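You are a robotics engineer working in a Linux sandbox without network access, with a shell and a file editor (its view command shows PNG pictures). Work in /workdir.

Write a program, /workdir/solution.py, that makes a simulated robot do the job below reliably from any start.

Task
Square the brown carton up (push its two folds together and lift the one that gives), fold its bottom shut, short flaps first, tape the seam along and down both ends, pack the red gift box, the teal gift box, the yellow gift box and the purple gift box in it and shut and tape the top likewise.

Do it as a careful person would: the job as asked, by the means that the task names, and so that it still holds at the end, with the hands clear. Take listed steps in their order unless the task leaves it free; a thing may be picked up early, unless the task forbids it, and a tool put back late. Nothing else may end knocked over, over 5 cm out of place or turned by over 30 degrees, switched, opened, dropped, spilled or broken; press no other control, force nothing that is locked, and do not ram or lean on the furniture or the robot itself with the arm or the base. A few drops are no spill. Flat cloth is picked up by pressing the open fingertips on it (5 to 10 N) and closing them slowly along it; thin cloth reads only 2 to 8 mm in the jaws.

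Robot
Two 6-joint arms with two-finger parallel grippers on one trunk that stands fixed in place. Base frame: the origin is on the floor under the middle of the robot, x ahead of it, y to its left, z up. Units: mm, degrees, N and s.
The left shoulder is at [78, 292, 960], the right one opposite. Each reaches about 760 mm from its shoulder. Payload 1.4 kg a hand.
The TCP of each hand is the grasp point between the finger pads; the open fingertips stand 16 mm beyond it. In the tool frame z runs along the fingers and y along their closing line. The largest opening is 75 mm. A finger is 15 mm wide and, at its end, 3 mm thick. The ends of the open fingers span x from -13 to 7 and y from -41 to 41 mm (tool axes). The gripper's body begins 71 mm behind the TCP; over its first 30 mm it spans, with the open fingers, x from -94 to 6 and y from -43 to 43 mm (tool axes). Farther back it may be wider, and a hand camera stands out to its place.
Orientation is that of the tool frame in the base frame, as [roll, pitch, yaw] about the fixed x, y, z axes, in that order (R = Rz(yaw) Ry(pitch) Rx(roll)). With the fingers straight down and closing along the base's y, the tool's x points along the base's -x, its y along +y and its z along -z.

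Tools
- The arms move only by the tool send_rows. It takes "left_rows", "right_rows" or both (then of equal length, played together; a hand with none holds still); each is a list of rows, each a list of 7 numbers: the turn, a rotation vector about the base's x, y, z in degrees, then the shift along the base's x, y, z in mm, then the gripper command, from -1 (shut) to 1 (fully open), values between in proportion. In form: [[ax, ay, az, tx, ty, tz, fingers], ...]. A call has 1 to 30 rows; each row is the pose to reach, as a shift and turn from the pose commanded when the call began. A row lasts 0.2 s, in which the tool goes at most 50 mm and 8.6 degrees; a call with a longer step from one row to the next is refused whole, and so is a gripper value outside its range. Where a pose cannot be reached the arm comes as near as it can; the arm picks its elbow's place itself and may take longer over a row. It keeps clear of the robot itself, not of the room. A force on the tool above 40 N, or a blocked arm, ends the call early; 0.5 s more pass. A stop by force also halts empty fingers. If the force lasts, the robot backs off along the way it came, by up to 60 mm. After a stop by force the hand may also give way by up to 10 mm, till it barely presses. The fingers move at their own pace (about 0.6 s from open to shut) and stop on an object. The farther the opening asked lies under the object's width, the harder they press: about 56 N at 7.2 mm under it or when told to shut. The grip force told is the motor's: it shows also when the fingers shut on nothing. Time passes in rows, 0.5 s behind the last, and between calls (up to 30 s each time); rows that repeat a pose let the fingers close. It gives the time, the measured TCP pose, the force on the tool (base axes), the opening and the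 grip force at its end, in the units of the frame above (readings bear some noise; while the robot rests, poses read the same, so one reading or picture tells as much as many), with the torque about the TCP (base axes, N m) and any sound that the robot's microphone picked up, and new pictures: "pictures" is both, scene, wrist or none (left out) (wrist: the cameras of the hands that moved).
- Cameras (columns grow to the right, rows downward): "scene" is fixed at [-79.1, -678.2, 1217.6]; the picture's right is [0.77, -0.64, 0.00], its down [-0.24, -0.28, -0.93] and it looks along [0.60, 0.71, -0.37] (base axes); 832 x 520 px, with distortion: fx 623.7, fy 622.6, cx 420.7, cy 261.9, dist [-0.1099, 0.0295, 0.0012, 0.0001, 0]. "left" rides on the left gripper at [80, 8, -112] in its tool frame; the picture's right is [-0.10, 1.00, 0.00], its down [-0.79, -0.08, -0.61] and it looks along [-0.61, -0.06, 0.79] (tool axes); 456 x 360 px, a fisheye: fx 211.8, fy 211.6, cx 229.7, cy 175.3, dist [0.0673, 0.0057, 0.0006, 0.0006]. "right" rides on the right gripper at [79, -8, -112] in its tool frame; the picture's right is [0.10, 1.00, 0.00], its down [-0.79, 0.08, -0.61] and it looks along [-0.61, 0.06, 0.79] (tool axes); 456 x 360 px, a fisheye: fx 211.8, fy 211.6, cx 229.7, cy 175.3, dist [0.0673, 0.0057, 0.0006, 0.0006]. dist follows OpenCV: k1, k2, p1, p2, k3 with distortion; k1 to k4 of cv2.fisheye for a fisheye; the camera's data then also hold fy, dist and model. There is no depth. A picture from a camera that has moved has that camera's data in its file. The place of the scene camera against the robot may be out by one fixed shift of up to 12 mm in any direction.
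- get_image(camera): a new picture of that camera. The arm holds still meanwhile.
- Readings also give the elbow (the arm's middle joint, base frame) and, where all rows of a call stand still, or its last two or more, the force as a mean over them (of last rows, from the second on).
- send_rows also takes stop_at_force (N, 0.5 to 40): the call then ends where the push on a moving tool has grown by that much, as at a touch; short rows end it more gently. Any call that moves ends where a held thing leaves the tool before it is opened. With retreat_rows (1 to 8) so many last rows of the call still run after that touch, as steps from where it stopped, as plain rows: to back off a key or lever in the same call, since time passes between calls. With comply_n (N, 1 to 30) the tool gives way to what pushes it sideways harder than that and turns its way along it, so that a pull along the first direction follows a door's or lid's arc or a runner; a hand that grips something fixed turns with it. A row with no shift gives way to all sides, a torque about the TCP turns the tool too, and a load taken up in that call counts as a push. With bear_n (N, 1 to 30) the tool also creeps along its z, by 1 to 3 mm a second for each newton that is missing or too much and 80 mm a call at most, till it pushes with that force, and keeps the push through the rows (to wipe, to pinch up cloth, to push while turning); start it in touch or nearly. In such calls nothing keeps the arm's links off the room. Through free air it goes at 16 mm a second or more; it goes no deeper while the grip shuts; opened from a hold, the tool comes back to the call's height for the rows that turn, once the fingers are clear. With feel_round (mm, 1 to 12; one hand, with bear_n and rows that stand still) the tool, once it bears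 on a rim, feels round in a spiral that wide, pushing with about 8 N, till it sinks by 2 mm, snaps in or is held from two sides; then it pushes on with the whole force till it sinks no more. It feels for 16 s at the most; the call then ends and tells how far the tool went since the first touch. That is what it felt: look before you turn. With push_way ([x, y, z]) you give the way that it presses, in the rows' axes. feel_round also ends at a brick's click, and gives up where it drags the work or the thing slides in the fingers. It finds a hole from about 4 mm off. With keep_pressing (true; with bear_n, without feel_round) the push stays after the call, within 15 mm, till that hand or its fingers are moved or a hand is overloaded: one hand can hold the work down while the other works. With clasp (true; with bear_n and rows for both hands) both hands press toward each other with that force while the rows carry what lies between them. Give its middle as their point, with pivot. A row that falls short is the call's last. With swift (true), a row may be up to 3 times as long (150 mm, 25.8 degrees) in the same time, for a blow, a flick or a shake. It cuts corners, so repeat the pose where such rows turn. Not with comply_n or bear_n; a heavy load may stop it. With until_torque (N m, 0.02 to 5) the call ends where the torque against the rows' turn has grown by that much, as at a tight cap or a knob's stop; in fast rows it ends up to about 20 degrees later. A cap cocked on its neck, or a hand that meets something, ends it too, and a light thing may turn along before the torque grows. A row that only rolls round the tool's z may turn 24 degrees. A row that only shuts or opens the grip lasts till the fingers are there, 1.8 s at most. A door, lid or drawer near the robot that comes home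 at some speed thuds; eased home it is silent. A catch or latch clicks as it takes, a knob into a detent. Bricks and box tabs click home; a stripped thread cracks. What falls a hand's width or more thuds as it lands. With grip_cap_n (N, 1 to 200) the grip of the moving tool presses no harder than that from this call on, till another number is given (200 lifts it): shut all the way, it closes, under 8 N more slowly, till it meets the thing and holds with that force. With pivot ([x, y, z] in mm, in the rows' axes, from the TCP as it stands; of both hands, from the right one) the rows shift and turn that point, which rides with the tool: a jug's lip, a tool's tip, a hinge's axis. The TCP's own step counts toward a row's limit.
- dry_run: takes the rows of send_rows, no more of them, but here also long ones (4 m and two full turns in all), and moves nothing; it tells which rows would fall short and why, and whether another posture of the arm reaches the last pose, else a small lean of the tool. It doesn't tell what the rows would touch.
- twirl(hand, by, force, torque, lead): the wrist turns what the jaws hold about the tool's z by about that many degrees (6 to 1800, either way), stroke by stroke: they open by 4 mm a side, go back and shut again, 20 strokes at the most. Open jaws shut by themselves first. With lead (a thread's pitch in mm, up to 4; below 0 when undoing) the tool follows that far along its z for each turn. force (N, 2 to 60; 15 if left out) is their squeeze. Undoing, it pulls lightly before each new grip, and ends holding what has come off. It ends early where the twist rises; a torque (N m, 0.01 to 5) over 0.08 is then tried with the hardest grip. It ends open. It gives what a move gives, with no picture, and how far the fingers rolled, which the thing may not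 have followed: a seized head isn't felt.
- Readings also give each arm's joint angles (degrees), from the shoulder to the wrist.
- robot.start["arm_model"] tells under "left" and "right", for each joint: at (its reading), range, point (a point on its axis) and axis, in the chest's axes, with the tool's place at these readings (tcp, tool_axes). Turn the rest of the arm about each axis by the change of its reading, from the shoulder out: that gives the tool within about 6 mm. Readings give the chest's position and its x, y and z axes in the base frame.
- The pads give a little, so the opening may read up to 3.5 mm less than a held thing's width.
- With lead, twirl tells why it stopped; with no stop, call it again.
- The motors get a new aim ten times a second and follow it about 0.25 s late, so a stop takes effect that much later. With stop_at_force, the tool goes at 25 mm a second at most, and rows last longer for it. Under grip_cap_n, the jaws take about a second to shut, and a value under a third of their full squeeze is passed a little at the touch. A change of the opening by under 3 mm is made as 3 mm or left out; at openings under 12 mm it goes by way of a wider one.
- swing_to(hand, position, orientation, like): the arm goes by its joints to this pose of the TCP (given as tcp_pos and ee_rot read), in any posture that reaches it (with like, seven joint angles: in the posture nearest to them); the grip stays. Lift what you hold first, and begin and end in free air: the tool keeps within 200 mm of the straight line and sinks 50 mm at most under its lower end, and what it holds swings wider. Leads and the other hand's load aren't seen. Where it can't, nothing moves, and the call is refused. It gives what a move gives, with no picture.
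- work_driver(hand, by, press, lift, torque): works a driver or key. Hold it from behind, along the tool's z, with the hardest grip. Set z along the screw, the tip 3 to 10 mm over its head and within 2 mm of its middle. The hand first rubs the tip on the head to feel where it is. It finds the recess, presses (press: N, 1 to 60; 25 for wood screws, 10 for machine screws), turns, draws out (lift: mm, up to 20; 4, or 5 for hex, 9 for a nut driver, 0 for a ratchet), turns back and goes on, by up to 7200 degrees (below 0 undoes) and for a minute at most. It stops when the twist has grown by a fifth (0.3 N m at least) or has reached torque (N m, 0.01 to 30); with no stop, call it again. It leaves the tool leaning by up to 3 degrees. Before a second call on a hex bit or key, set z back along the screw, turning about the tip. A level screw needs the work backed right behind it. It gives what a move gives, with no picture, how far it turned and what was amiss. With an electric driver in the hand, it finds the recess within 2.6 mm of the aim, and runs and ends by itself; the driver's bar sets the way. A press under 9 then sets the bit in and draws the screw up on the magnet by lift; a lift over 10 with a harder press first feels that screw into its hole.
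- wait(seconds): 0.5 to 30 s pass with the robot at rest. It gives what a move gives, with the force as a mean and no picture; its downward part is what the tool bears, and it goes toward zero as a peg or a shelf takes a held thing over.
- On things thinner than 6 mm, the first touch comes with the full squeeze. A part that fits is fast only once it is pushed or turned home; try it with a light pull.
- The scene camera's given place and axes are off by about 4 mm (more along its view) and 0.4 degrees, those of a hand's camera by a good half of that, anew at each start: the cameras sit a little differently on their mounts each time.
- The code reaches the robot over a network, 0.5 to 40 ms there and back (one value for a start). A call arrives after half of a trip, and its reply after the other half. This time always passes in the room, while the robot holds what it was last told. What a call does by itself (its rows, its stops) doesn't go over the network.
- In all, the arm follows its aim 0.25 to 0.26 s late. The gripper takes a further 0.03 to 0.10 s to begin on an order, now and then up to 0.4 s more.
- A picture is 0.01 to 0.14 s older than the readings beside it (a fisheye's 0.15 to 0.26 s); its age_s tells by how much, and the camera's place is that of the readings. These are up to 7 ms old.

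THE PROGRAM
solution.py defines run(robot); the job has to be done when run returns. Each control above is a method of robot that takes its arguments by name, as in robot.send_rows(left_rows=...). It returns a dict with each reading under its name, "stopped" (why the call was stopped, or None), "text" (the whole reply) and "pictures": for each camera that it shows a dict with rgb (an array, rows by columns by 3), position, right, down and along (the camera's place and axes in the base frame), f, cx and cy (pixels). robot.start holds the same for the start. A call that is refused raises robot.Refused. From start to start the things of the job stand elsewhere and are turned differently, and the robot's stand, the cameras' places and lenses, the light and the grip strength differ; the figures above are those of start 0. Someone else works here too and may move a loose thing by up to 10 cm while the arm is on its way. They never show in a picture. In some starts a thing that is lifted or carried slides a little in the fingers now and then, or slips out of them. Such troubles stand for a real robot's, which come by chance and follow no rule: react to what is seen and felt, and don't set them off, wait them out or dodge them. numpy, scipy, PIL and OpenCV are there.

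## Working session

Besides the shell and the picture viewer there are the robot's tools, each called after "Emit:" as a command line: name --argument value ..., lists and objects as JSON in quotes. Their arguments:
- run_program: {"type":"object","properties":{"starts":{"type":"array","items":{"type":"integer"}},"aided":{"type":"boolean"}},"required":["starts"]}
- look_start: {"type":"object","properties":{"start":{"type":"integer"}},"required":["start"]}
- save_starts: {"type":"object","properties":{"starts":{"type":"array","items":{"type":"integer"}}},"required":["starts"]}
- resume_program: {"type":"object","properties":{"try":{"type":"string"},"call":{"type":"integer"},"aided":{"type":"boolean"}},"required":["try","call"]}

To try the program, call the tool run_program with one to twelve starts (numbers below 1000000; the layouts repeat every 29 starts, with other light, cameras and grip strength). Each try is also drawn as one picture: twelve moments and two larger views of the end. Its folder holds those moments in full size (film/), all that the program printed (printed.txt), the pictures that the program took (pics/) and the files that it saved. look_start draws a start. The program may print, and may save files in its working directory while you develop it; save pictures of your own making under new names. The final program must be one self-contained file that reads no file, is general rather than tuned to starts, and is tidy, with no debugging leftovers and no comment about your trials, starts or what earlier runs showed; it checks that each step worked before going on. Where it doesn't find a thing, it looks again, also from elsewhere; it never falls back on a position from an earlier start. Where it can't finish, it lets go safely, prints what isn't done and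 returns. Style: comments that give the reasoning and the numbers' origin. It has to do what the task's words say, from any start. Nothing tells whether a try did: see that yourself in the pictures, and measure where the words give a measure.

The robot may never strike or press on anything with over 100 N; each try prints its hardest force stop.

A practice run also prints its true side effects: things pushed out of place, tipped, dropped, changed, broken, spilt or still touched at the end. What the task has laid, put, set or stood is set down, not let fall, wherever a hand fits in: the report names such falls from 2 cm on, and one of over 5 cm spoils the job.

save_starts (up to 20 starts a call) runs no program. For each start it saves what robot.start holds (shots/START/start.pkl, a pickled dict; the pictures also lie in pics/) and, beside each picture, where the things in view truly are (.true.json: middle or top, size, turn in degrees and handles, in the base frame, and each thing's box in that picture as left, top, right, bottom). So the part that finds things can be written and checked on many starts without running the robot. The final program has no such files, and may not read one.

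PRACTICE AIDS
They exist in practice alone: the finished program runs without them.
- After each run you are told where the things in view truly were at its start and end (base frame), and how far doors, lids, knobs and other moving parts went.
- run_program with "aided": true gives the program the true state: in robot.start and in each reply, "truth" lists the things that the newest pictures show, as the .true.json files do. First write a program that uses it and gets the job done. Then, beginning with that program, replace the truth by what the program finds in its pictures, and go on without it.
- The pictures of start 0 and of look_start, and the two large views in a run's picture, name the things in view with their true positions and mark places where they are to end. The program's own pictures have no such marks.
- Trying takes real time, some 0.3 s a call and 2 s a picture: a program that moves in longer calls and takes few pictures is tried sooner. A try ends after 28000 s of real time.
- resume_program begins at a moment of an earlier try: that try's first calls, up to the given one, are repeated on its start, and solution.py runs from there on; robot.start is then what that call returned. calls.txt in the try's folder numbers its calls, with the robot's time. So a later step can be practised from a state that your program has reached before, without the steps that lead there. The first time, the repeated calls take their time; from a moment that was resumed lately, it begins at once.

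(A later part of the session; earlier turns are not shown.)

```bash
cd /workdir && sed -n 1,340p src/f_steps.py
```

```text
# ---------------------------------------------------------------- the job

WORK_YAW = -52.0
PARK = {"left": Way(np.array([250, 230, 990.0]), DOWN, 75), "right": Way(np.array([250, -110, 990.0]), DOWN, 75)}
ASIDE = {"left": Way(np.array([210, 335, 990.0]), DOWN), "right": Way(np.array([250, -360, 990.0]), DOWN)}

# The right hand while it lifts the fold, in the flat carton's frame: the pad of its outer finger is the ramp.
RAMP_POINT = np.array([0, -37.5, 16])
RAMP_START, RAMP_END = frame((-0.65, 0.2, -1), -Y), frame((-0.68, 0.21, -0.7), np.array([-0.14, -0.98, -0.15]))
FLAT_RIM = [(u, v, 0) for u in np.linspace(-113, 263, 9) for v in np.linspace(-127, 127, 7) if abs(u - 75) > 180 or abs(v) > 120]

# Ways to pinch a flap, in its frame (along the hinge, normal, toward the edge).
PINCHES = np.array([frame((sind(a), 0, -cosd(a)), s * X) for a in range(-60, 61, 5) for s in (1, -1)])
PINCH_AT = 57  # from the hinge: the pads lie wholly on the flap

RIDGE_TIPS = np.array([(x, y, 16.0) for x in (-8, 7) for y in (-3, 3)])
RIDGES = unit(np.array([(x, y, -20) for x in (-33, 7) for y in (-11, 11)]) - RIDGE_TIPS)
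RAMP_REACH = 24


def ridge_slopes(R, inward):
    """Slopes of the shut fingers' four long edges, seen along the flap's edge."""
    ridges = RIDGES @ np.swapaxes(R, -1, -2)
    return np.degrees(np.arctan2(ridges[..., 2], ridges @ inward))


def ramp_place(box, sign, u, slope, fold, up):
    """Where the fingertip is while the sloping fingers lie on a long flap's edge."""
    hinge, outward, normal = box.flap(LONG, sign, fold)
    slope = min(slope, 90 - fold)
    down = RAMP_REACH * (sign * box.N * cosd(slope) - Z * sind(slope))
    return hinge + box.U * u + outward * FLAP + normal * BOARD / 2 + down + Z * up + sign * box.N * 0.6 * min(up, 25)


def gun_grip(lean, side, x):
    """The hand on the gun's handle, in the gun's frame; side 1 has its camera toward the nose."""
    return np.array([x, 33, -6.0]), frame((sind(lean), 0, -cosd(lean)), side * X)


WORKING_GRIP = gun_grip(12, 1, -188)
ON_WALL, ON_TOP = 113.5 + ROLLER, 5.8 + ROLLER  # the roller's middle when it touches the carton


def on_gun(gun, grip):
    origin, axes = gun_frame(gun)
    return Way(origin + axes @ grip[0], axes @ grip[1], point=ZERO)


# The gifts go into the left end, so that the right flap can be bent in past square beside them.
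# (u, n, and the way in which the gift is tilted: the fingers thicken upward and must miss the flaps)
SLOTS = [(-76, 40, (0, -14)), (-4, 40, (0, -14)), (-75, -38, (14, 0)), (-1, -38, (0, 0))]
GIFT_GRIP = GIFT[2] - 10  # the TCP over the gift's foot
GIFT_BALLS = np.array([(0, 0, z, 38) for z in (30, 46)], float)
OVER_GIFTS = 95
LEANS = range(-24, 49, 6)  # about the closing line, toward the camera


def gift_pose(gift, up=0):
    return gift.foot + up * Z, yawed(gift.yaw)


def slot_path(box, slot):
    """Poses of a gift from over the rim down to the floor.

    It enters nearer to the middle, and tilted toward the robot: so high, the hand can't point down."""
    u, n, tilt = slot
    tilt, entry = box.axes @ [*tilt, 0], -18 * box.N
    edge, up = tilt / max(norm(tilt), 1) * GIFT[0] / 2, Z * GIFT[2] / 2
    centre = box.point(u, n, -2 * HALF_HEIGHT[SHORT] + BOARD / 2) + edge + turn(np.cross(Z, tilt)) @ (up - edge)
    inward = box.axes @ [12 * (u < -50), -12 * np.sign(n), 0]
    turns = [turn(np.cross(Z, between(tilt, entry, f))) for f in (1, 0.55, 0.2, 0, 0)]
    return [(centre + height * Z + share * inward - T @ up, T @ box.axes) for T, height, share in zip(turns, (205, 140, 95, 55, 0), (1, 1, 0.3, 0, 0))]


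def on_gift(pose, grip, opening=None):
    foot, axes = pose
    return Way(foot + axes[:, 2] * GIFT_GRIP, axes @ grip, opening, point=ZERO)


def gift_grips(h, poses, blocks, opening=75, leans=LEANS):
    """Ranking of the grips, in the gift's frame, that can follow its poses."""
    stops = [Stop(foot + axes[:, 2] * GIFT_GRIP, axes, blocks) for foot, axes in poses]
    return merged({lean: rank(h, stops, lambda G: np.full(len(G), abs(lean) / 12), among=yawed(np.arange(4) * 90) @ DOWN @ about(1, -lean),
                              point=ZERO, opening=opening) for lean in leans})


def flap_frame(box, sign, u, fold):
    hinge, outward, _ = box.flap(LONG, sign, fold)
    return hinge + box.U * u + outward * PINCH_AT, np.array([box.U, np.cross(outward, box.U), outward]).T


def between(a, b, f):
    return a + (b - a) * f


def ease(f):
    f = np.clip(f, 0, 1)
    return f * f * (3 - 2 * f)


class Job:
    def __init__(self, robot):
        self.arms = Arms(robot)
        self.eyes = Eyes(robot, self.arms)
        self.box = None
        self.filled = []

    def around(self):
        return ROOM + self.eyes.blocks()

    def travel(self, pace=42, **goals):
        self.arms.travel(goals, self.around() + self.box.blocks(), pace)

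    def look(self):
        """With both hands out of the way, see where the carton has got to."""
        self.travel(**PARK)
        self.box = self.eyes.carton(self.box)

    def spot(self, length, width, yaw, wish, room=12, overhang=15):
        """The free place nearest to `wish` for a footprint of this size."""
        x, y = np.meshgrid(np.arange(330, 640, 5.0), np.arange(-330, 20, 5.0))
        centres = np.c_[x.ravel(), y.ravel(), np.full(x.size, TABLE + 4)]
        k = np.linspace(-0.5, 0.5, 9)
        rim = np.array([(a * length, b * width, 0) for a in k for b in k if max(abs(a), abs(b)) == 0.5]) @ yawed(yaw).T
        points = centres[:, None] + rim
        free = clearance(np.concatenate([points, np.zeros(points.shape[:2] + (1,))], -1), self.eyes.footprints())
        cost = norm(centres[:, :2] - wish) + 5 * shortfall(free, room) + 2 * shortfall(points[..., 0].min(1), self.eyes.edge - overhang)
        note('spot', centres[cost.argmin()], free[cost.argmin()])  # DEV
        return centres[cost.argmin(), :2]

    def work_spot(self):
        """The tape gun pushes the carton some way along its seam, so room is left at its left end."""
        U = yawed(WORK_YAW)[:2, 0]
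        return self.spot(227 + 24, 157, WORK_YAW, np.array([455, -140]) - 12 * U) + 12 * U

    # -------- squaring

    def lie_cost(self, x, y, yaw):
        """How badly a place suits for squaring, for arrays of places of the flat carton: 0 is good."""
        axes, origin = yawed(yaw), np.stack([x, y, np.full_like(x, TABLE + BOARD)], -1)
        spots = lambda points: origin[:, None] + np.array(points, float) @ np.swapaxes(axes, 1, 2)
        room = lambda points, blocks: clearance(np.pad(spots(points), ((0, 0), (0, 0), (0, 1))), blocks)
        R = axes @ RAMP_START
        q, margin = inverse("right", spots([(268, -35, 0)])[:, 0] - R @ RAMP_POINT, R)
        cost = shortfall(margin, 12) + shortfall(clearance(body("right", q, 75)[:, TIPS:], self.around()[1:]), 14)
        cost += shortfall(spots([(0, -125, 0)])[:, 0, 0], 322)  # nearer, the left hand meets the robot's plate
        cost += 3 * shortfall(room(FLAT_RIM + [(280, v, 0) for v in (-50, -20)], self.eyes.footprints()), 8)
        cost += shortfall(room([(-110, v, 70) for v in range(-120, 121, 20)], self.eyes.gift_blocks()), 45) / 8
        return cost + shortfall(spots([(u, -127, 0) for u in (0, 260)])[..., 0].min(1), self.eyes.edge + 5) / 4

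    def shift_flat(self):
        """Slide the flat carton to where both hands can work on it; returns False if it lies there."""
        arms, flat = self.arms, self.box
        origin = flat.wall(LONG, -1)[0]
        x, y, yaw = (v.ravel() for v in np.meshgrid(np.arange(440, 561, 10.0), np.arange(-210, -29, 10.0), np.arange(-108, -73, 4.0)))
        x, y, yaw = np.r_[origin[0], x], np.r_[origin[1], y], np.r_[flat.yaw, yaw]
        bad = self.lie_cost(x, y, yaw)
        k = np.argmin(bad + (np.hypot(x - x[0], y - y[0]) + 2 * abs(yaw - yaw[0])) / 8)
        note('lie', bad[0], bad[k], x[k], y[k], yaw[k])  # DEV
        if bad[0] < bad[k] + 40:
            return False
        # The open fingertips press on the middle: their pads hold better than the table does.
        ends = [np.array([x[i], y[i], TABLE + 2 * BOARD]) + yawed(yaw[i]) @ [75, 0, 0] for i in (0, k)]
        spin = yawed(yaw[k] - yaw[0])
        stops = [Stop(p + z * Z, T, self.around()) for p, T in zip(ends, (np.eye(3), spin)) for z in (0, 40)]
        R = rank("right", stops, lambda G: 0 * G[..., 0, 0], among=yawed(np.arange(0, 360, 10)) @ DOWN, opening=75).R[0]
        self.travel(right=Way(ends[0] + 45 * Z, R, 75))
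        arms.settle({"right": Way(ends[0] + 12 * Z, R)})
        arms.go({"right": [Way(ends[0], R, force=-f * Z) for f in (2, 8)]}, pace=6)
        pull = 2.5 * unit(ends[1] - ends[0])
        arms.go({"right": [Way(ends[0], R, force=pull - 8 * Z), Way(ends[1], spin @ R, force=pull - 8 * Z)]}, pace=8, learn=0.8, free={"right": Z})
        arms.go({"right": Way(ends[1], spin @ R, force=pull - 8 * Z)}, pace=8)
        arms.relax()
        arms.go({"right": [Way(arms.at("right"), spin @ R), Way(ends[1] + 50 * Z, spin @ R)]}, pace=12)
        self.box = Carton.lying(x[k], y[k], yaw[k], FLAT)
        return True

    def open_up(self):
        """Press the lower layer down by its ledge and lift the right fold."""
        arms, flat = self.arms, self.box
        U, V = flat.U, -flat.A
        axes, origin = np.array([U, V, Z]).T, flat.wall(LONG, -1)[0] + Z * BOARD / 2
        at = lambda u, v, z: origin + axes @ [u, v, z]
        reach = lambda c: np.array([(*at(-110 + r * cosd(c), v, r * sind(c)), 4) for r in range(30, 151, 20) for v in range(-120, 121, 30)])
        widest = max([c for c in range(90, 121, 2) if clearance(reach(c), self.eyes.gift_blocks()) > 12] + [90])
        sweep = Block(at(40, 0, 85), axes, (540, 254, 130))
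        pin = choose("left", [Stop(at(0, v, z), blocks=self.around() + [sweep]) for v, z in ((-125, 0), (-140, 45))],
                     lambda G: angle(G[..., 2], axes @ [0.1, 0.75, -0.8]) ** 2 / 50 + angle(G[..., 0], -U) ** 2 / 600, want=8)

        def ramp(u, z, force=ZERO):
            return Way(at(u, -35, z), axes @ RAMP_START, 75, force, RAMP_POINT)

        def lift(corner, force=1.5):
            R = axes @ turn(rotvec(RAMP_END @ RAMP_START.T) * np.clip((corner - 15) / 45, 0, 1)) @ RAMP_START
            return ramp(110 + 142 * cosd(corner), 142 * sind(corner) - 4 * cosd(corner), force * (Z * cosd(corner) - U * sind(corner)))._replace(R=R)

        self.travel(left=Way(at(0, -142, 60), pin, 0), right=ramp(272, 70))
        arms.settle({"left": Way(at(0, -140, 22), pin), "right": ramp(272, 40)})
        arms.settle({"left": Way(at(0, -140, 6.5), pin), "right": ramp(272, 4)}, pace=10)
        arms.go({"left": Way(at(0, -119, 6.5), pin), "right": ramp(272, -2.5)}, pace=4)
        arms.go({"left": [Way(at(0, -119, 0), pin, force=-f * Z) for f in (3, 9)]}, pace=5)
        arms.go({"right": ramp(252, -3.5, -3 * U)}, pace=4)
        arms.go({"right": [lift(c) for c in (0, 10, 20, 30)]}, pace=8)
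        self.eyes.peek()  # DEV
        arms.go({"right": [lift(c) for c in np.linspace(40, widest + 3, 9)]}, pace=12)
        arms.wait(9)  # a crease keeps more of its bend when it is held
        self.eyes.peek()  # DEV
        arms.go({"right": [lift(c, 0) for c in np.linspace(widest, 45, 7)]}, pace=15)
        arms.go({"left": [Way(at(0, -125, 0), pin), Way(at(0, -160, 45), pin)],
                 "right": [lift(45, 0), lift(45, 0)._replace(at=at(255, -45, 150))]}, pace=15)
        self.box = Carton.lying(*origin[:2], flat.yaw, 0.55 * widest)

    def stand_up(self, sealed):
        """Pinch the upper flap of the lying carton and turn it onto its far end, at the work place.

        The hand cannot lie level so near the robot: it comes down at the pitch `first`, and turns
        less than the carton does. The flap's crease takes up the difference."""
        arms, box = self.arms, self.box
        goal = Carton.standing(*self.work_spot(), WORK_YAW, box.corner, sealed)
        depth, half = goal.centre[2] - TABLE, box.centre[2] - TABLE
        steepest, free = 76, 66  # from `free` on, the carton stands on its far edge and drops onto its end

        def held(t, u, first):
            f = min(t / free, 1)
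            U, ahead, _ = yawed(between(box.yaw, goal.yaw, ease(f))).T
            edge = between(box.centre - box.A * depth - Z * half, goal.centre - goal.N * half - Z * depth, ease(f))
            lift = 10 * np.sqrt(abs(np.sin(np.pi * f))) - 3 * (t > free)
            centre = edge + turn(-U * t) @ (Z * half - ahead * depth) + Z * lift
            return flap_frame(box.but(centre=centre, U=U, A=turn(-U * t) @ -ahead), 1, u, t - between(first, steepest, f))

        def around_edge(u, first):
            """Where the open jaws have the flap, which is still level, between them."""
            p, F = held(0, u, first)
            return flap_frame(box, 1, u, 0)[0] + (FLAP - PINCH_AT) * (box.A - F[:, 2]) + 17 * np.tan(np.radians(first)) * unit(Z - F[:, 2] * F[2, 2])

        options = []
        for u, first in ((u, first) for u in (-50, -25, 0, 25) for first in (18, 26, 35)):
            frames = [held(t, u, first) for t in (0, 20, 40, 60, 75, 90)]
            stops = [Stop(p, F @ frames[0][1].T, self.around()) for p, F in frames]
            stops += [Stop(around_edge(u, first) + d * frames[0][1][:, 2], np.eye(3), self.around() + box.blocks((1, LONG, 1))) for d in (0, 50)]
            stops += [stops[5]._replace(at=stops[5].at + z * Z, blocks=goal.blocks((1, LONG, 1))) for z in (0, 50)]
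            best = rank("right", stops, lambda G: (G[..., 2] @ box.U) ** 2 * 6, among=frames[0][1] @ PINCHES, point=ZERO, opening=46)
            balance = u + 75 * cosd(box.corner)  # how far the pinch is from above the carton's middle
            options.append((best.cost[0] + abs(balance) / 15 + first / 8, best.room[0], u, first, frames[0][1].T @ best.R[0]))
        cost, room, u, first, grip = min(options, key=lambda o: o[0])
        note('stand', cost, room, u, first, grip.round(2).tolist())  # DEV
        if room < -3:
            raise Trouble("no way to turn the carton up")

        def way(t):
            p, F = held(t, u, first)
            return Way(p, F @ grip, point=ZERO)

        inside = way(0)._replace(at=around_edge(u, first), opening=46)
        before = inside._replace(at=inside.at - 50 * inside.R[:, 2])
        self.travel(right=before._replace(at=before.at + 15 * Z))
        arms.settle({"right": before})
        arms.go({"right": inside}, pace=10, learn=0.5)
        self.eyes.peek()  # DEV
        self.pinch({"right": way(0)})
        self.eyes.peek()  # DEV
        for start, end in ((0, 30), (30, free), (free, 90)):
            arms.go({"right": [way(t) for t in np.linspace(start, end, 6)[1:]]}, pace=14)
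            self.eyes.peek()  # DEV
        done = way(90)._replace(at=between(way(90).at, flap_frame(goal, 1, u, 0)[0], 0.6), opening=44)
        arms.go({"right": done}, dwell=3)
        arms.relax()
        arms.go({"right": done._replace(at=done.at + 55 * Z)})
        self.box = goal

    def pinch(self, ways):
        self.arms.go({h: w._replace(opening=0) for h, w in ways.items()}, dwell=6, grip_cap_n=25)
        note('pinch', [self.arms.width(h) for h in ways])  # DEV

    def pull_square(self, widest=135, hold=10):
        """Pinch both long flaps and pull the corners past square, since the creases spring back."""
        arms, box = self.arms, self.box
        x, y = self.work_spot()
        goal = Carton.standing(x, y, WORK_YAW)
        state = lambda f, corner: box.but(centre=between(box.centre, goal.centre, f), U=yawed(between(box.yaw, goal.yaw, f))[:, 0], corner=corner)
        states = [state(0, box.corner), state(1, 90), state(1, widest)]
        grips, rankings = {"left": (1, -70), "right": (-1, 70)}, {}
        for h, (sign, u) in grips.items():
            frames = [flap_frame(b, sign, u, 0) for b in states]
            stops = [Stop(p + z * Z, F @ frames[0][1].T, self.around() + b.blocks((1, LONG, sign)), [b.panels()[1, LONG, sign]])
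                     for b, (p, F) in zip(states, frames) for z in (0, 50)]
            rankings[h] = rank(h, stops, lambda G: (G[..., 2] @ box.U) ** 2 * 4, among=frames[0][1] @ PINCHES, point=ZERO, opening=30, want=10)
        chosen, _ = choose_both(**rankings)

        def ways(b, up=0, opening=None, pull=0):
            frames = {h: flap_frame(b, *grips[h], 0) for h in SIDE}
            line = unit(frames["right"][0] - frames["left"][0])
            return {h: Way(p + up * Z, F @ box.axes.T @ chosen[h], opening, SIDE[h] * pull * line, ZERO) for h, (p, F) in frames.items()}

        self.travel(**ways(box, 75, 45))
        arms.settle(ways(box, 48))
        arms.go(ways(box), pace=10, learn=0.5)
        self.pinch(ways(box))
        self.eyes.peek()  # DEV
        corners = np.linspace(box.corner, widest, 9)
        arms.go(together([ways(state(min(k / 4, 1), c), pull=min(k, 3)) for k, c in enumerate(corners)]), pace=12)
        self.eyes.peek()  # DEV
        arms.go(ways(state(1, widest), pull=6))
        arms.wait(hold)
        self.eyes.peek()  # DEV
        arms.go(together([ways(state(1, c)) for c in np.linspace(widest, 90, 5)]), pace=15, learn=0.7)
        arms.go(ways(goal))
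        self.eyes.peek()  # DEV
        arms.go(ways(goal, opening=40), dwell=3)
        arms.relax()
        arms.go(ways(goal, 55))
        self.box = goal

    # -------- folding

    def fold_short(self, folds):
        """Push both short flaps in with the shut fingertips, by {hand: angle}; returns their ways."""
        arms, box = self.arms, self.box
        lean = {"left": 0.12, "right": 0}  # share of the flap's turn that the hand follows

        def place(h, fold, n, out):
            hinge, outward, normal = box.flap(SHORT, SIDE[h], fold)
            return hinge + 44 * outward + out * normal + n * box.N, turn(-box.N * SIDE[h] * fold * lean[h]), normal

        def ranking(h, n):
            s, stops = SIDE[h], []
            for share, out, up in ((0, 32, 0), (0.3, 4, 0), (0.7, 4, 0), (1.02, 4, 0)):
                p, T, _ = place(h, share * folds[h], n, out)
                flap = box.but(flaps=(share * folds[h],) * 2 + (0, 0)).panels()[1, SHORT, s]
                stops.append(Stop(p + up * Z, T, self.around() + box.blocks((1, SHORT, -1), (1, SHORT, 1)), [flap]))
            return rank(h, stops, lambda G: angle(G[..., 2], -Z - 0.4 * s * box.U) ** 2 / 200 + abs(n) / 10, keep=600, want=14)

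        chosen, aside = choose_both(**{h: merged({n: ranking(h, n) for n in (-30, -15, 0, 15)}) for h in SIDE})

        def ways(share, out=4, up=0, effort=1):
            result = {}
            for h in SIDE:
                p, T, normal = place(h, share * folds[h], aside[h], out)
                result[h] = Way(p + up * Z, T @ chosen[h], 0, -normal * effort * 5.3 * min(share * 8, 1))
            return result
```

```bash
cd /workdir && sed -n 340,670p src/f_steps.py
```

```text
            return result

        self.travel(**ways(0, 38, 50))
        arms.go(ways(0, 32), learn=0.8)
        for first, last in ((0, 0.3), (0.3, 0.6), (0.6, 0.85), (0.85, 0.97), (0.97, 1)):
            arms.go(together([ways(f) for f in np.linspace(first, last, 4)]), pace=11, learn=0.5)
            self.eyes.peek()  # DEV
        arms.wait(9)
        return ways

    def ramps(self, signs, stops_of=None):
        """Hand orientations to fold the long flaps {hand: sign}, and a function for their ways."""
        box = self.box
        rankings = {}
        for h, sign in signs.items():
            inward, stops = -sign * box.N, []
            for fold, up in ((0, 40), (0, 0), (30, 0), (60, 0), (90, 0)):
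                panels = box.but(flaps=(90, 90, fold, fold)).panels()
                stops.append(Stop(ramp_place(box, sign, SIDE[h] * 8, 42, fold, up), np.eye(3), self.around(), [panels[1, LONG, -1], panels[1, LONG, 1], box.hull()]))
            rankings[h] = rank(h, stops, lambda G: (ridge_slopes(G, inward).min(-1) - 42) ** 2 / 20
                               + 30 * shortfall(-SIDE[h] * G[..., 2] @ box.U, 0.3) + 30 * shortfall(SIDE[h] * G[..., 0] @ box.U, 0.1), want=16)
        chosen, _ = choose_both(**rankings)

        def way(h, fold, up=0, effort=1.0):
            sign, R = signs[h], chosen[h]
            slopes = ridge_slopes(R, -sign * box.N)
            tilt = np.interp(fold, (0, 45, 65, 90), (slopes.min() - 10, 30, 20, 0))
            lever = np.interp(fold, (80 - slopes.min(), 90 - slopes.min()), (FLAP, FLAP - RAMP_REACH))
            force = (-sign * box.N * sind(tilt) - Z * cosd(tilt)) * (380 + 1.5 * fold) / lever / sind(tilt + fold)
            return Way(ramp_place(box, sign, SIDE[h] * 8, slopes.min(), fold, up), R, 0, effort * force, RIDGE_TIPS[slopes.argmin()])

        return way

    def fold_bottom(self):
        arms = self.arms
        short = self.fold_short({"left": 145, "right": 145})
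        arms.relax()
        arms.go(together([short(f, effort=0) for f in (0.8, 0.6, 0.48)] + [short(0.42, up=75, effort=0)]))
        self.box = self.box.but(flaps=(90, 90, 0, 0))

    def fold_long(self):
        arms = self.arms
        ramp = self.ramps({"left": -1, "right": 1})
        both = lambda *a, **k: {h: ramp(h, *a, **k) for h in SIDE}
        self.travel(**both(0, 55, 0))
        arms.go(both(0, 25, 0), learn=0.8)
        arms.go(both(0, 12, 0), learn=0.8)
        arms.go(both(0, 0, 0.7), pace=9)
        for first, last in ((0, 15), (15, 30), (30, 50), (50, 70), (70, 92)):
            arms.go(together([both(f) for f in np.linspace(first, last, 3)[1:]]), pace=9, learn=0.4)
            self.eyes.peek()  # DEV
        arms.go(both(92, effort=1.3), dwell=25)
        self.eyes.peek()  # DEV
        arms.relax()
        arms.go(together([both(f, effort=0.2) for f in (90, 70, 45)] + [both(35, 50, 0)]))
        self.box = self.box.but(flaps=(90, 90, 50, 50))

    # -------- taping

    def grip_gun(self, way):
        arms = self.arms
        self.travel(right=way._replace(at=way.at + 75 * Z, opening=52))
        arms.settle({"right": way._replace(at=way.at + 40 * Z)})
        arms.settle({"right": way}, pace=12)
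        arms.go({"right": way._replace(opening=0)}, dwell=5, grip_cap_n=200)
        note('handle', arms.width("right"))  # DEV

    def leave_gun(self, way):
        arms = self.arms
        arms.load["right"], arms.held["right"] = (ZERO, 0.0), ()
        arms.go({"right": way._replace(at=way.at - 3 * Z)}, pace=4)
        arms.go({"right": way._replace(opening=52)}, dwell=3)
        arms.relax()
        arms.go({"right": way._replace(at=way.at + 70 * Z)})

    def slide_gun(self, goal):
        """Slide and turn the lying gun on its board."""
        arms, start = self.arms, self.eyes.gun
        path = [Place(between(start.foot, goal.foot, f), between(start.yaw, goal.yaw, f)) for f in np.linspace(0, 1, 7)]
        grips = [gun_grip(lean, -1, -226) for lean in (0, 8, 16, 24)]
        grip = max(grips, key=lambda g: min(14, *(arms.solve("right", on_gun(p, g))[1] for p in path)))
        self.grip_gun(on_gun(start, grip))
        arms.go({"right": [on_gun(p, grip)._replace(force=2.5 * Z) for p in path]}, pace=9)
        self.leave_gun(on_gun(goal, grip))
        self.eyes.gun = goal

    def gun_station(self):
        """Where the gun must lie for the working grip, which the last joint can't turn to as the gun is found."""
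        gun, options = self.eyes.gun, []
        for back, yaw in ((b, a) for b in range(0, 141, 20) for a in range(10, 81, 3)):
            place = Place(gun.foot - back * yawed(gun.yaw)[:, 0], yaw)
            way = on_gun(place, WORKING_GRIP)
            margin = min(self.arms.solve("right", way._replace(at=way.at + z * Z))[1] for z in (0, 75))
            options.append((shortfall(margin, 9) + back / 20 + yaw / 10, back, yaw, place))
        note('station', min(options)[:3])  # DEV
        return min(options)[-1]

    def take_gun(self):
        arms, way = self.arms, on_gun(self.eyes.gun, WORKING_GRIP)
        self.grip_gun(way)
        p, R = WORKING_GRIP
        arms.held["right"] = (np.c_[(GUN_BALLS[:, :3] - p) @ R, GUN_BALLS[:, 3]],)
        arms.load["right"] = ((GUN_CENTRE - p) @ R, GUN_WEIGHT)
        self.station, self.eyes.gun = self.eyes.gun, None
        arms.go({"right": [way._replace(at=way.at + z * Z) for z in (15, 75)]}, pace=10)

    def put_gun(self):
        arms, way = self.arms, on_gun(self.station, WORKING_GRIP)
        self.travel(pace=26, right=way._replace(at=way.at + 75 * Z))
        arms.go({"right": way._replace(at=way.at + 25 * Z)}, learn=0.8)
        arms.go({"right": way._replace(at=way.at + 8 * Z)}, pace=8, learn=0.8)
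        arms.go({"right": way}, pace=4)
        self.leave_gun(way)
        self.eyes.gun = self.station

    def gun(self, u, a, tilt, force=ZERO):
        """The gun with its roller on the seam's line, its handle leaning by `tilt` to the left."""
        U, (grip_at, grip) = self.box.U, WORKING_GRIP
        axes = np.array([U * sind(tilt) - Z * cosd(tilt), Z * sind(tilt) + U * cosd(tilt), -self.box.N]).T
        return Way(self.box.point(u, 0, a), axes @ grip, None, force, -grip_at @ grip)

    def follow(self, sign):
        """The roller on an end wall shows how far the carton has slid."""
        slid = self.box.local(self.arms.at("right"))[0] - sign * ON_WALL
        note('slid', slid)  # DEV
        self.box = self.box.but(centre=self.box.centre + self.box.U * slid)

    def tape_on(self):
        """Roll the gun up the right wall and along the seam."""
        arms, U, gun = self.arms, self.box.U, self.gun

        # The left hand's two fingertips hold the two long flaps down, and the carton against the
        # roller. The steeper the hand, the harder it can press and the better its pads grip.
        def hold(a, opening, force=ZERO, pitch=None):
            return Way(self.box.point(-50, 0, a), frame(U * cosd(pitch or steepest) - Z * sind(pitch or steepest), -U), opening, force)

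        steepest = max([p for p in range(40, 86, 3) if all(arms.solve("left", hold(a, 0, pitch=p))[1] > 9 for a in (0, 75))] + [40])
        note('holder', steepest)  # DEV
        self.travel(pace=26, right=gun(ON_WALL + 40, -20, -3))
        self.travel(left=hold(75, 75))
        arms.settle({"left": hold(58, 75), "right": gun(ON_WALL + 18, -40, -3)})
        arms.go({"left": [hold(38, 70, -4 * Z), hold(24, 58, -9 * Z), hold(10, 50, -11 * Z)]}, pace=8, learn=0.5, free={"left": Z})
        pressing = hold(6, 50, -17 * Z)
        arms.go({"left": pressing, "right": gun(ON_WALL, -40, -3, -1 * U)}, pace=6, learn=0.6, free={"left": Z, "right": U})
        self.eyes.peek()  # DEV
        arms.go({"left": pressing._replace(force=pressing.force + 2.5 * U), "right": gun(ON_WALL, -40, -3, -6.5 * U)}, pace=6, learn=0.6, free={"left": Z, "right": U})
        for a in (-20, 0):
            arms.go({"right": gun(ON_WALL, a, -3, 1.5 * Z - 6.5 * U)}, pace=6, learn=0.4, free={"right": U})
            self.eyes.peek()  # DEV
        self.follow(1)
        arms.go({"right": [gun(ON_WALL - 4, ON_TOP + 2, 0, 2 * Z - 1.5 * U), gun(ON_WALL - 26, ON_TOP + 3, 0, -U)]}, pace=6)
        arms.go({"right": [gun(ON_WALL - 28, ON_TOP, 0, -U - 7 * Z), gun(70, ON_TOP, 0, -U - 9 * Z)]}, pace=7, learn=0.6, free={"right": Z})
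        arms.go({"right": gun(45, ON_TOP, 0, -U - 9 * Z)}, pace=7, learn=0.6, free={"right": Z})
        self.eyes.peek()  # DEV

        # The tape holds the flaps now. The left hand makes way, and presses beside the seam.
        along = [(5, ON_TOP, 12), (-35, ON_TOP, 28), (-65, ON_TOP, 44), (-90, ON_TOP, 58)]
        down = [(-ON_WALL - 10, 0, 62), (-ON_WALL, -48, 62), (-ON_WALL - 8, -48, 28)]
        passing = np.concatenate([arms.body("right", arms.solve("right", gun(*w))[0]) for w in along + down])
        best = merged({u: rank("left", [Stop(self.box.point(u, 58, a), blocks=self.around(), near=[self.box.hull()]) for a in (6, 45)],
                               lambda G: (angle(G[..., 2], -Z) - 40) ** 2 / 300, other=passing, want=22, keep=1200) for u in (-78, -40, 0)})
        note('press', best.cost[0], best.room[0], best.variant[0], (self.box.axes.T @ best.R[0]).T[[0, 2]].round(2).tolist())  # DEV
        press = lambda a, force=ZERO: Way(self.box.point(best.variant[0], 58, a), best.R[0], 0, force)
        arms.relax("left")
        arms.go({"left": [pressing._replace(at=arms.at("left"), force=ZERO), hold(60, 50)]})
        self.travel(left=press(50))
        arms.go({"left": press(20)}, learn=0.8)
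        arms.go({"left": [press(6, -2 * Z), press(6, -15 * Z)]}, pace=9)
        self.eyes.peek()  # DEV
        for w in along:
            arms.go({"right": gun(*w, -U - 7 * Z)}, pace=8, learn=0.6, free={"right": Z})

    def tape_off(self):
        """Roll down the left wall, and cut."""
        arms, U, gun, pressing = self.arms, self.box.U, self.gun, self.arms.way["left"]
        arms.go({"right": [gun(-105, ON_TOP, 62, -U - 5 * Z), gun(-ON_WALL, ON_TOP - 6, 62, -U - Z), gun(-ON_WALL - 10, -2, 62, -Z)]}, pace=6)
        self.eyes.peek()  # DEV
        arms.go({"right": gun(-ON_WALL, -6, 62, 2.5 * U)}, pace=6, learn=0.6, free={"right": U})
        self.follow(-1)
        arms.go({"left": pressing._replace(force=pressing.force - 2.5 * U), "right": gun(-ON_WALL, -6, 62, 6 * U)}, pace=6, learn=0.5, free={"left": Z, "right": U})
        self.eyes.peek()  # DEV
        for a in (-28, -50):
            arms.go({"right": gun(-ON_WALL, a, 62, 6 * U - Z)}, pace=6, learn=0.5, free={"right": U})
            self.eyes.peek()  # DEV
        for out, a, tilt, push in ((3, -50, 36, 4), (8, -50, 24, 3), (8, -62, 24, 3), (30, -62, 24, 0), (50, -50, 30, 0)):
            arms.go({"right": gun(-ON_WALL - out, a, tilt, push * U)}, pace=9)
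            if "snap" in arms.heard[-1]:
                break
        arms.relax()
        arms.go({"left": [pressing._replace(force=ZERO), pressing._replace(at=pressing.at + 14 * Z, force=ZERO)],
                 "right": [gun(-ON_WALL - 25, -45, 40), gun(-ON_WALL - 40, -30, 45)]})
        self.box = self.box.but(flaps=(90,) * 4)
        self.travel(pace=26, left=ASIDE["left"], right=gun(ON_WALL, 80, 0))

    # -------- turning over

    def tip_over(self):
        """Lay the carton on its far wall, so that its open end faces the robot.

        The shut fingertips clasp it by its end walls, nearer to the robot than its weight: then the
        weight turns it the same way as the hands do. Past `turned` it pivots on its far edge."""
        arms, box = self.arms, self.box
        yaw, turned = -76.0, 55
        ahead = yawed(yaw)[:, 1]
        goal = Carton.lying(*(self.spot(227 + 30, 180, yaw, (455, -150)) + 37 * ahead[:2]), yaw, sealed=True)
        half, tall = 78.5, HALF_HEIGHT[LONG] + FLAP

        def state(t):
            """The axle, the seam's direction, the hands' turn and the carton at the tilt t."""
            f = ease(t / turned)
            spin = yawed(f * (yaw - box.yaw))
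            U = spin @ box.U
            edge = between(box.centre + half * box.N - tall * Z, goal.centre + tall * goal.A - half * Z, f)
            axes = turn(-U * t) @ spin @ box.axes
            centre = edge + axes @ [0, -half, tall] + Z * np.interp(t, (0, 15, turned - 8, turned + 12, 90), (0, 8, 12, 0, -3))
            return centre + axes @ [0, -40, 13], U, turn(-U * min(t, turned)) @ spin, box.but(centre=centre, U=U, A=axes[:, 2])

        def ranking(h):
            s, stops = SIDE[h], []
            for t, out in ((0, 30), (0, 3), (28, 3), (turned, 3), (90, 3), (90, 30)):
                axle, U, T, carton = state(t)
                stops.append(Stop(axle + s * U * (113.5 + out), T, self.around() + carton.blocks()))
            return rank(h, stops, lambda G: (angle(G[..., 2], -s * box.U) - 45) ** 2 / 100, want=12)

        chosen, _ = choose_both(**{h: ranking(h) for h in SIDE})

        def ways(t, out=3, push=4.5, up=0):
            axle, U, T, _ = state(t)
            return {h: Way(axle + s * U * (113.5 + out) + up * Z, T @ chosen[h], 0, -s * U * push) for h, s in SIDE.items()}

        self.travel(**ways(0, 40, 0, 15))
        arms.settle(ways(0, 20, 0))
        arms.go(ways(0, push=1), pace=5, learn=0.5, free={h: box.U for h in SIDE})
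        arms.go(ways(0), pace=4, dwell=2)
        self.eyes.peek()  # DEV
        for first, last in ((0, 28), (28, turned), (turned, 90)):
            arms.go(together([ways(t) for t in np.linspace(first, last, 6)[1:]]), pace=9)
            self.eyes.peek()  # DEV
        arms.relax()
        arms.go(together([ways(90, push=0), ways(90, 30, 0)]), pace=8)
        self.box = goal

    # -------- packing

    def beside(self, name):
        """Everything but this gift."""
        return ROOM + self.eyes.blocks(name) + self.box.blocks()

    def pick(self, h, name, grip):
        arms, gift = self.arms, self.eyes.gifts[name]
        self.travel(**{h: on_gift(gift_pose(gift, 70), grip, 75), OTHER[h]: ASIDE[OTHER[h]]})
        arms.settle({h: on_gift(gift_pose(gift, 42), grip)})
        arms.settle({h: on_gift(gift_pose(gift), grip)}, pace=12)
        arms.go({h: on_gift(gift_pose(gift), grip, 0)}, dwell=5, grip_cap_n=30)
        note('gift', arms.width(h))  # DEV
        del self.eyes.gifts[name]
        arms.held[h] = (np.c_[(GIFT_BALLS[:, :3] - GIFT_GRIP * Z) @ grip, GIFT_BALLS[:, 3]],)
        arms.go({h: [on_gift(gift_pose(gift, up), grip) for up in (12, OVER_GIFTS)]})

    def release(self, h, way, opening):
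        arms = self.arms
        arms.go({h: way._replace(at=way.at - 3 * Z)}, pace=5)
        arms.go({h: arms.way[h]._replace(opening=opening)}, dwell=3)
        arms.held[h] = ()

    def bring_near(self, name, lean):
        """The left hand sets a gift down where the right hand, leaning so, can take it."""
        arms, gift, blocks = self.arms, self.eyes.gifts[name], self.beside(name)
        x, y, spin = (v.ravel() for v in np.meshgrid(np.arange(self.eyes.edge + 40, 600, 10.0), np.arange(-330, 200, 10.0), (-30, 0, 30)))
        feet, board = np.c_[x, y, np.full_like(x, TABLE)], self.eyes.boards["gift"]
        on_board = np.abs((feet - board.centre) @ board.axes)[:, :2].max(1) < board.half[0] - 30
        feet[on_board, 2] = ON_BOARD
        balls = lambda up: np.c_[feet + up * Z, np.full_like(x, 38)][:, None]
        R = yawed(gift.yaw + spin[:, None] + np.arange(4) * 90) @ DOWN @ about(1, -lean)
        margin = inverse("right", (feet + (GIFT_GRIP + OVER_GIFTS) * Z)[:, None], R)[1].max(1)
        cost = (shortfall(margin, 14) + shortfall(clearance(balls(50), blocks[3 + len(self.eyes.boards):]), 45) / 40 + norm(feet - gift.foot) / 40
                + 3 * shortfall(clearance(balls(4), self.eyes.footprints()), 4) * ~on_board)
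        options = []
        for _ in range(10):
            k = cost.argmin()
            goal = Place(feet[k], gift.yaw + spin[k])
            poses = [gift_pose(p, up) for p in (goal, gift) for up in (0, OVER_GIFTS)]
            left, right = gift_grips("left", poses, blocks), gift_grips("right", poses[:2], blocks, leans=[lean])
            options.append((cost[k] + left.cost[0] + right.cost[0], min(left.room[0], right.room[0]), k, goal, left.R[0]))
            cost[(norm(feet - feet[k]) < 25) & (spin == spin[k])] = np.inf
        total, room, _, goal, grip = min(options, key=lambda o: o[0])
        note('transfer', total, room, goal.foot, angle(grip[:, 2], -Z))  # DEV
        if room < 0:
            raise Trouble(f"no place to hand the {name} gift box over")
        self.pick("left", name, grip)
        self.travel(pace=30, left=on_gift(gift_pose(goal, OVER_GIFTS), grip))
        arms.go({"left": on_gift(gift_pose(goal, 18), grip)}, learn=0.85)
        self.release("left", on_gift(gift_pose(goal), grip), 75)
        arms.go({"left": on_gift(gift_pose(goal, 60), grip)})
        self.eyes.gifts[name] = goal

    def pack(self, name, slot):
        arms, path = self.arms, slot_path(self.box, slot)
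        into = gift_grips("right", path, self.beside(name) + self.packed(), 66)

        def best_pair():
            pick = gift_grips("right", [gift_pose(self.eyes.gifts[name], up) for up in (0, OVER_GIFTS)], self.beside(name))
            total = into.cost[:, None] + pick.cost + 1e6 * (into.variant[:, None] != pick.variant)
            i, j = np.unravel_index(total.argmin(), total.shape)
            note('pack', name, into.cost[0], total[i, j], into.variant[i], into.room[i], pick.room[j])  # DEV
            return total[i, j] - into.cost[0], into.R[i], pick.R[j]

        if best_pair()[0] > 12:
            self.bring_near(name, into.variant[0])
        _, grip, first_grip = best_pair()
        self.pick("right", name, first_grip)
        ways = [on_gift(pose, grip) for pose in path]
        self.travel(pace=30, right=ways[0])
        arms.settle({"right": ways[0]})
        self.eyes.peek("right")  # DEV
        arms.go({"right": ways[1:3]}, learn=0.85)
        arms.go({"right": ways[3]}, pace=10, learn=0.6)
        self.eyes.peek("right")  # DEV
        arms.go({"right": ways[4]._replace(at=ways[4].at + 6 * Z)}, pace=10, learn=0.6)
        self.release("right", ways[4], 66)
        self.eyes.peek("right")  # DEV
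        arms.go({"right": [ways[3], ways[1]]})
        self.eyes.peek("right")  # DEV
        self.filled.append(slot)

    def packed(self):
        return [Block(self.box.point(u, n, -54), self.box.axes, GIFT) for u, n, _ in self.filled]
```

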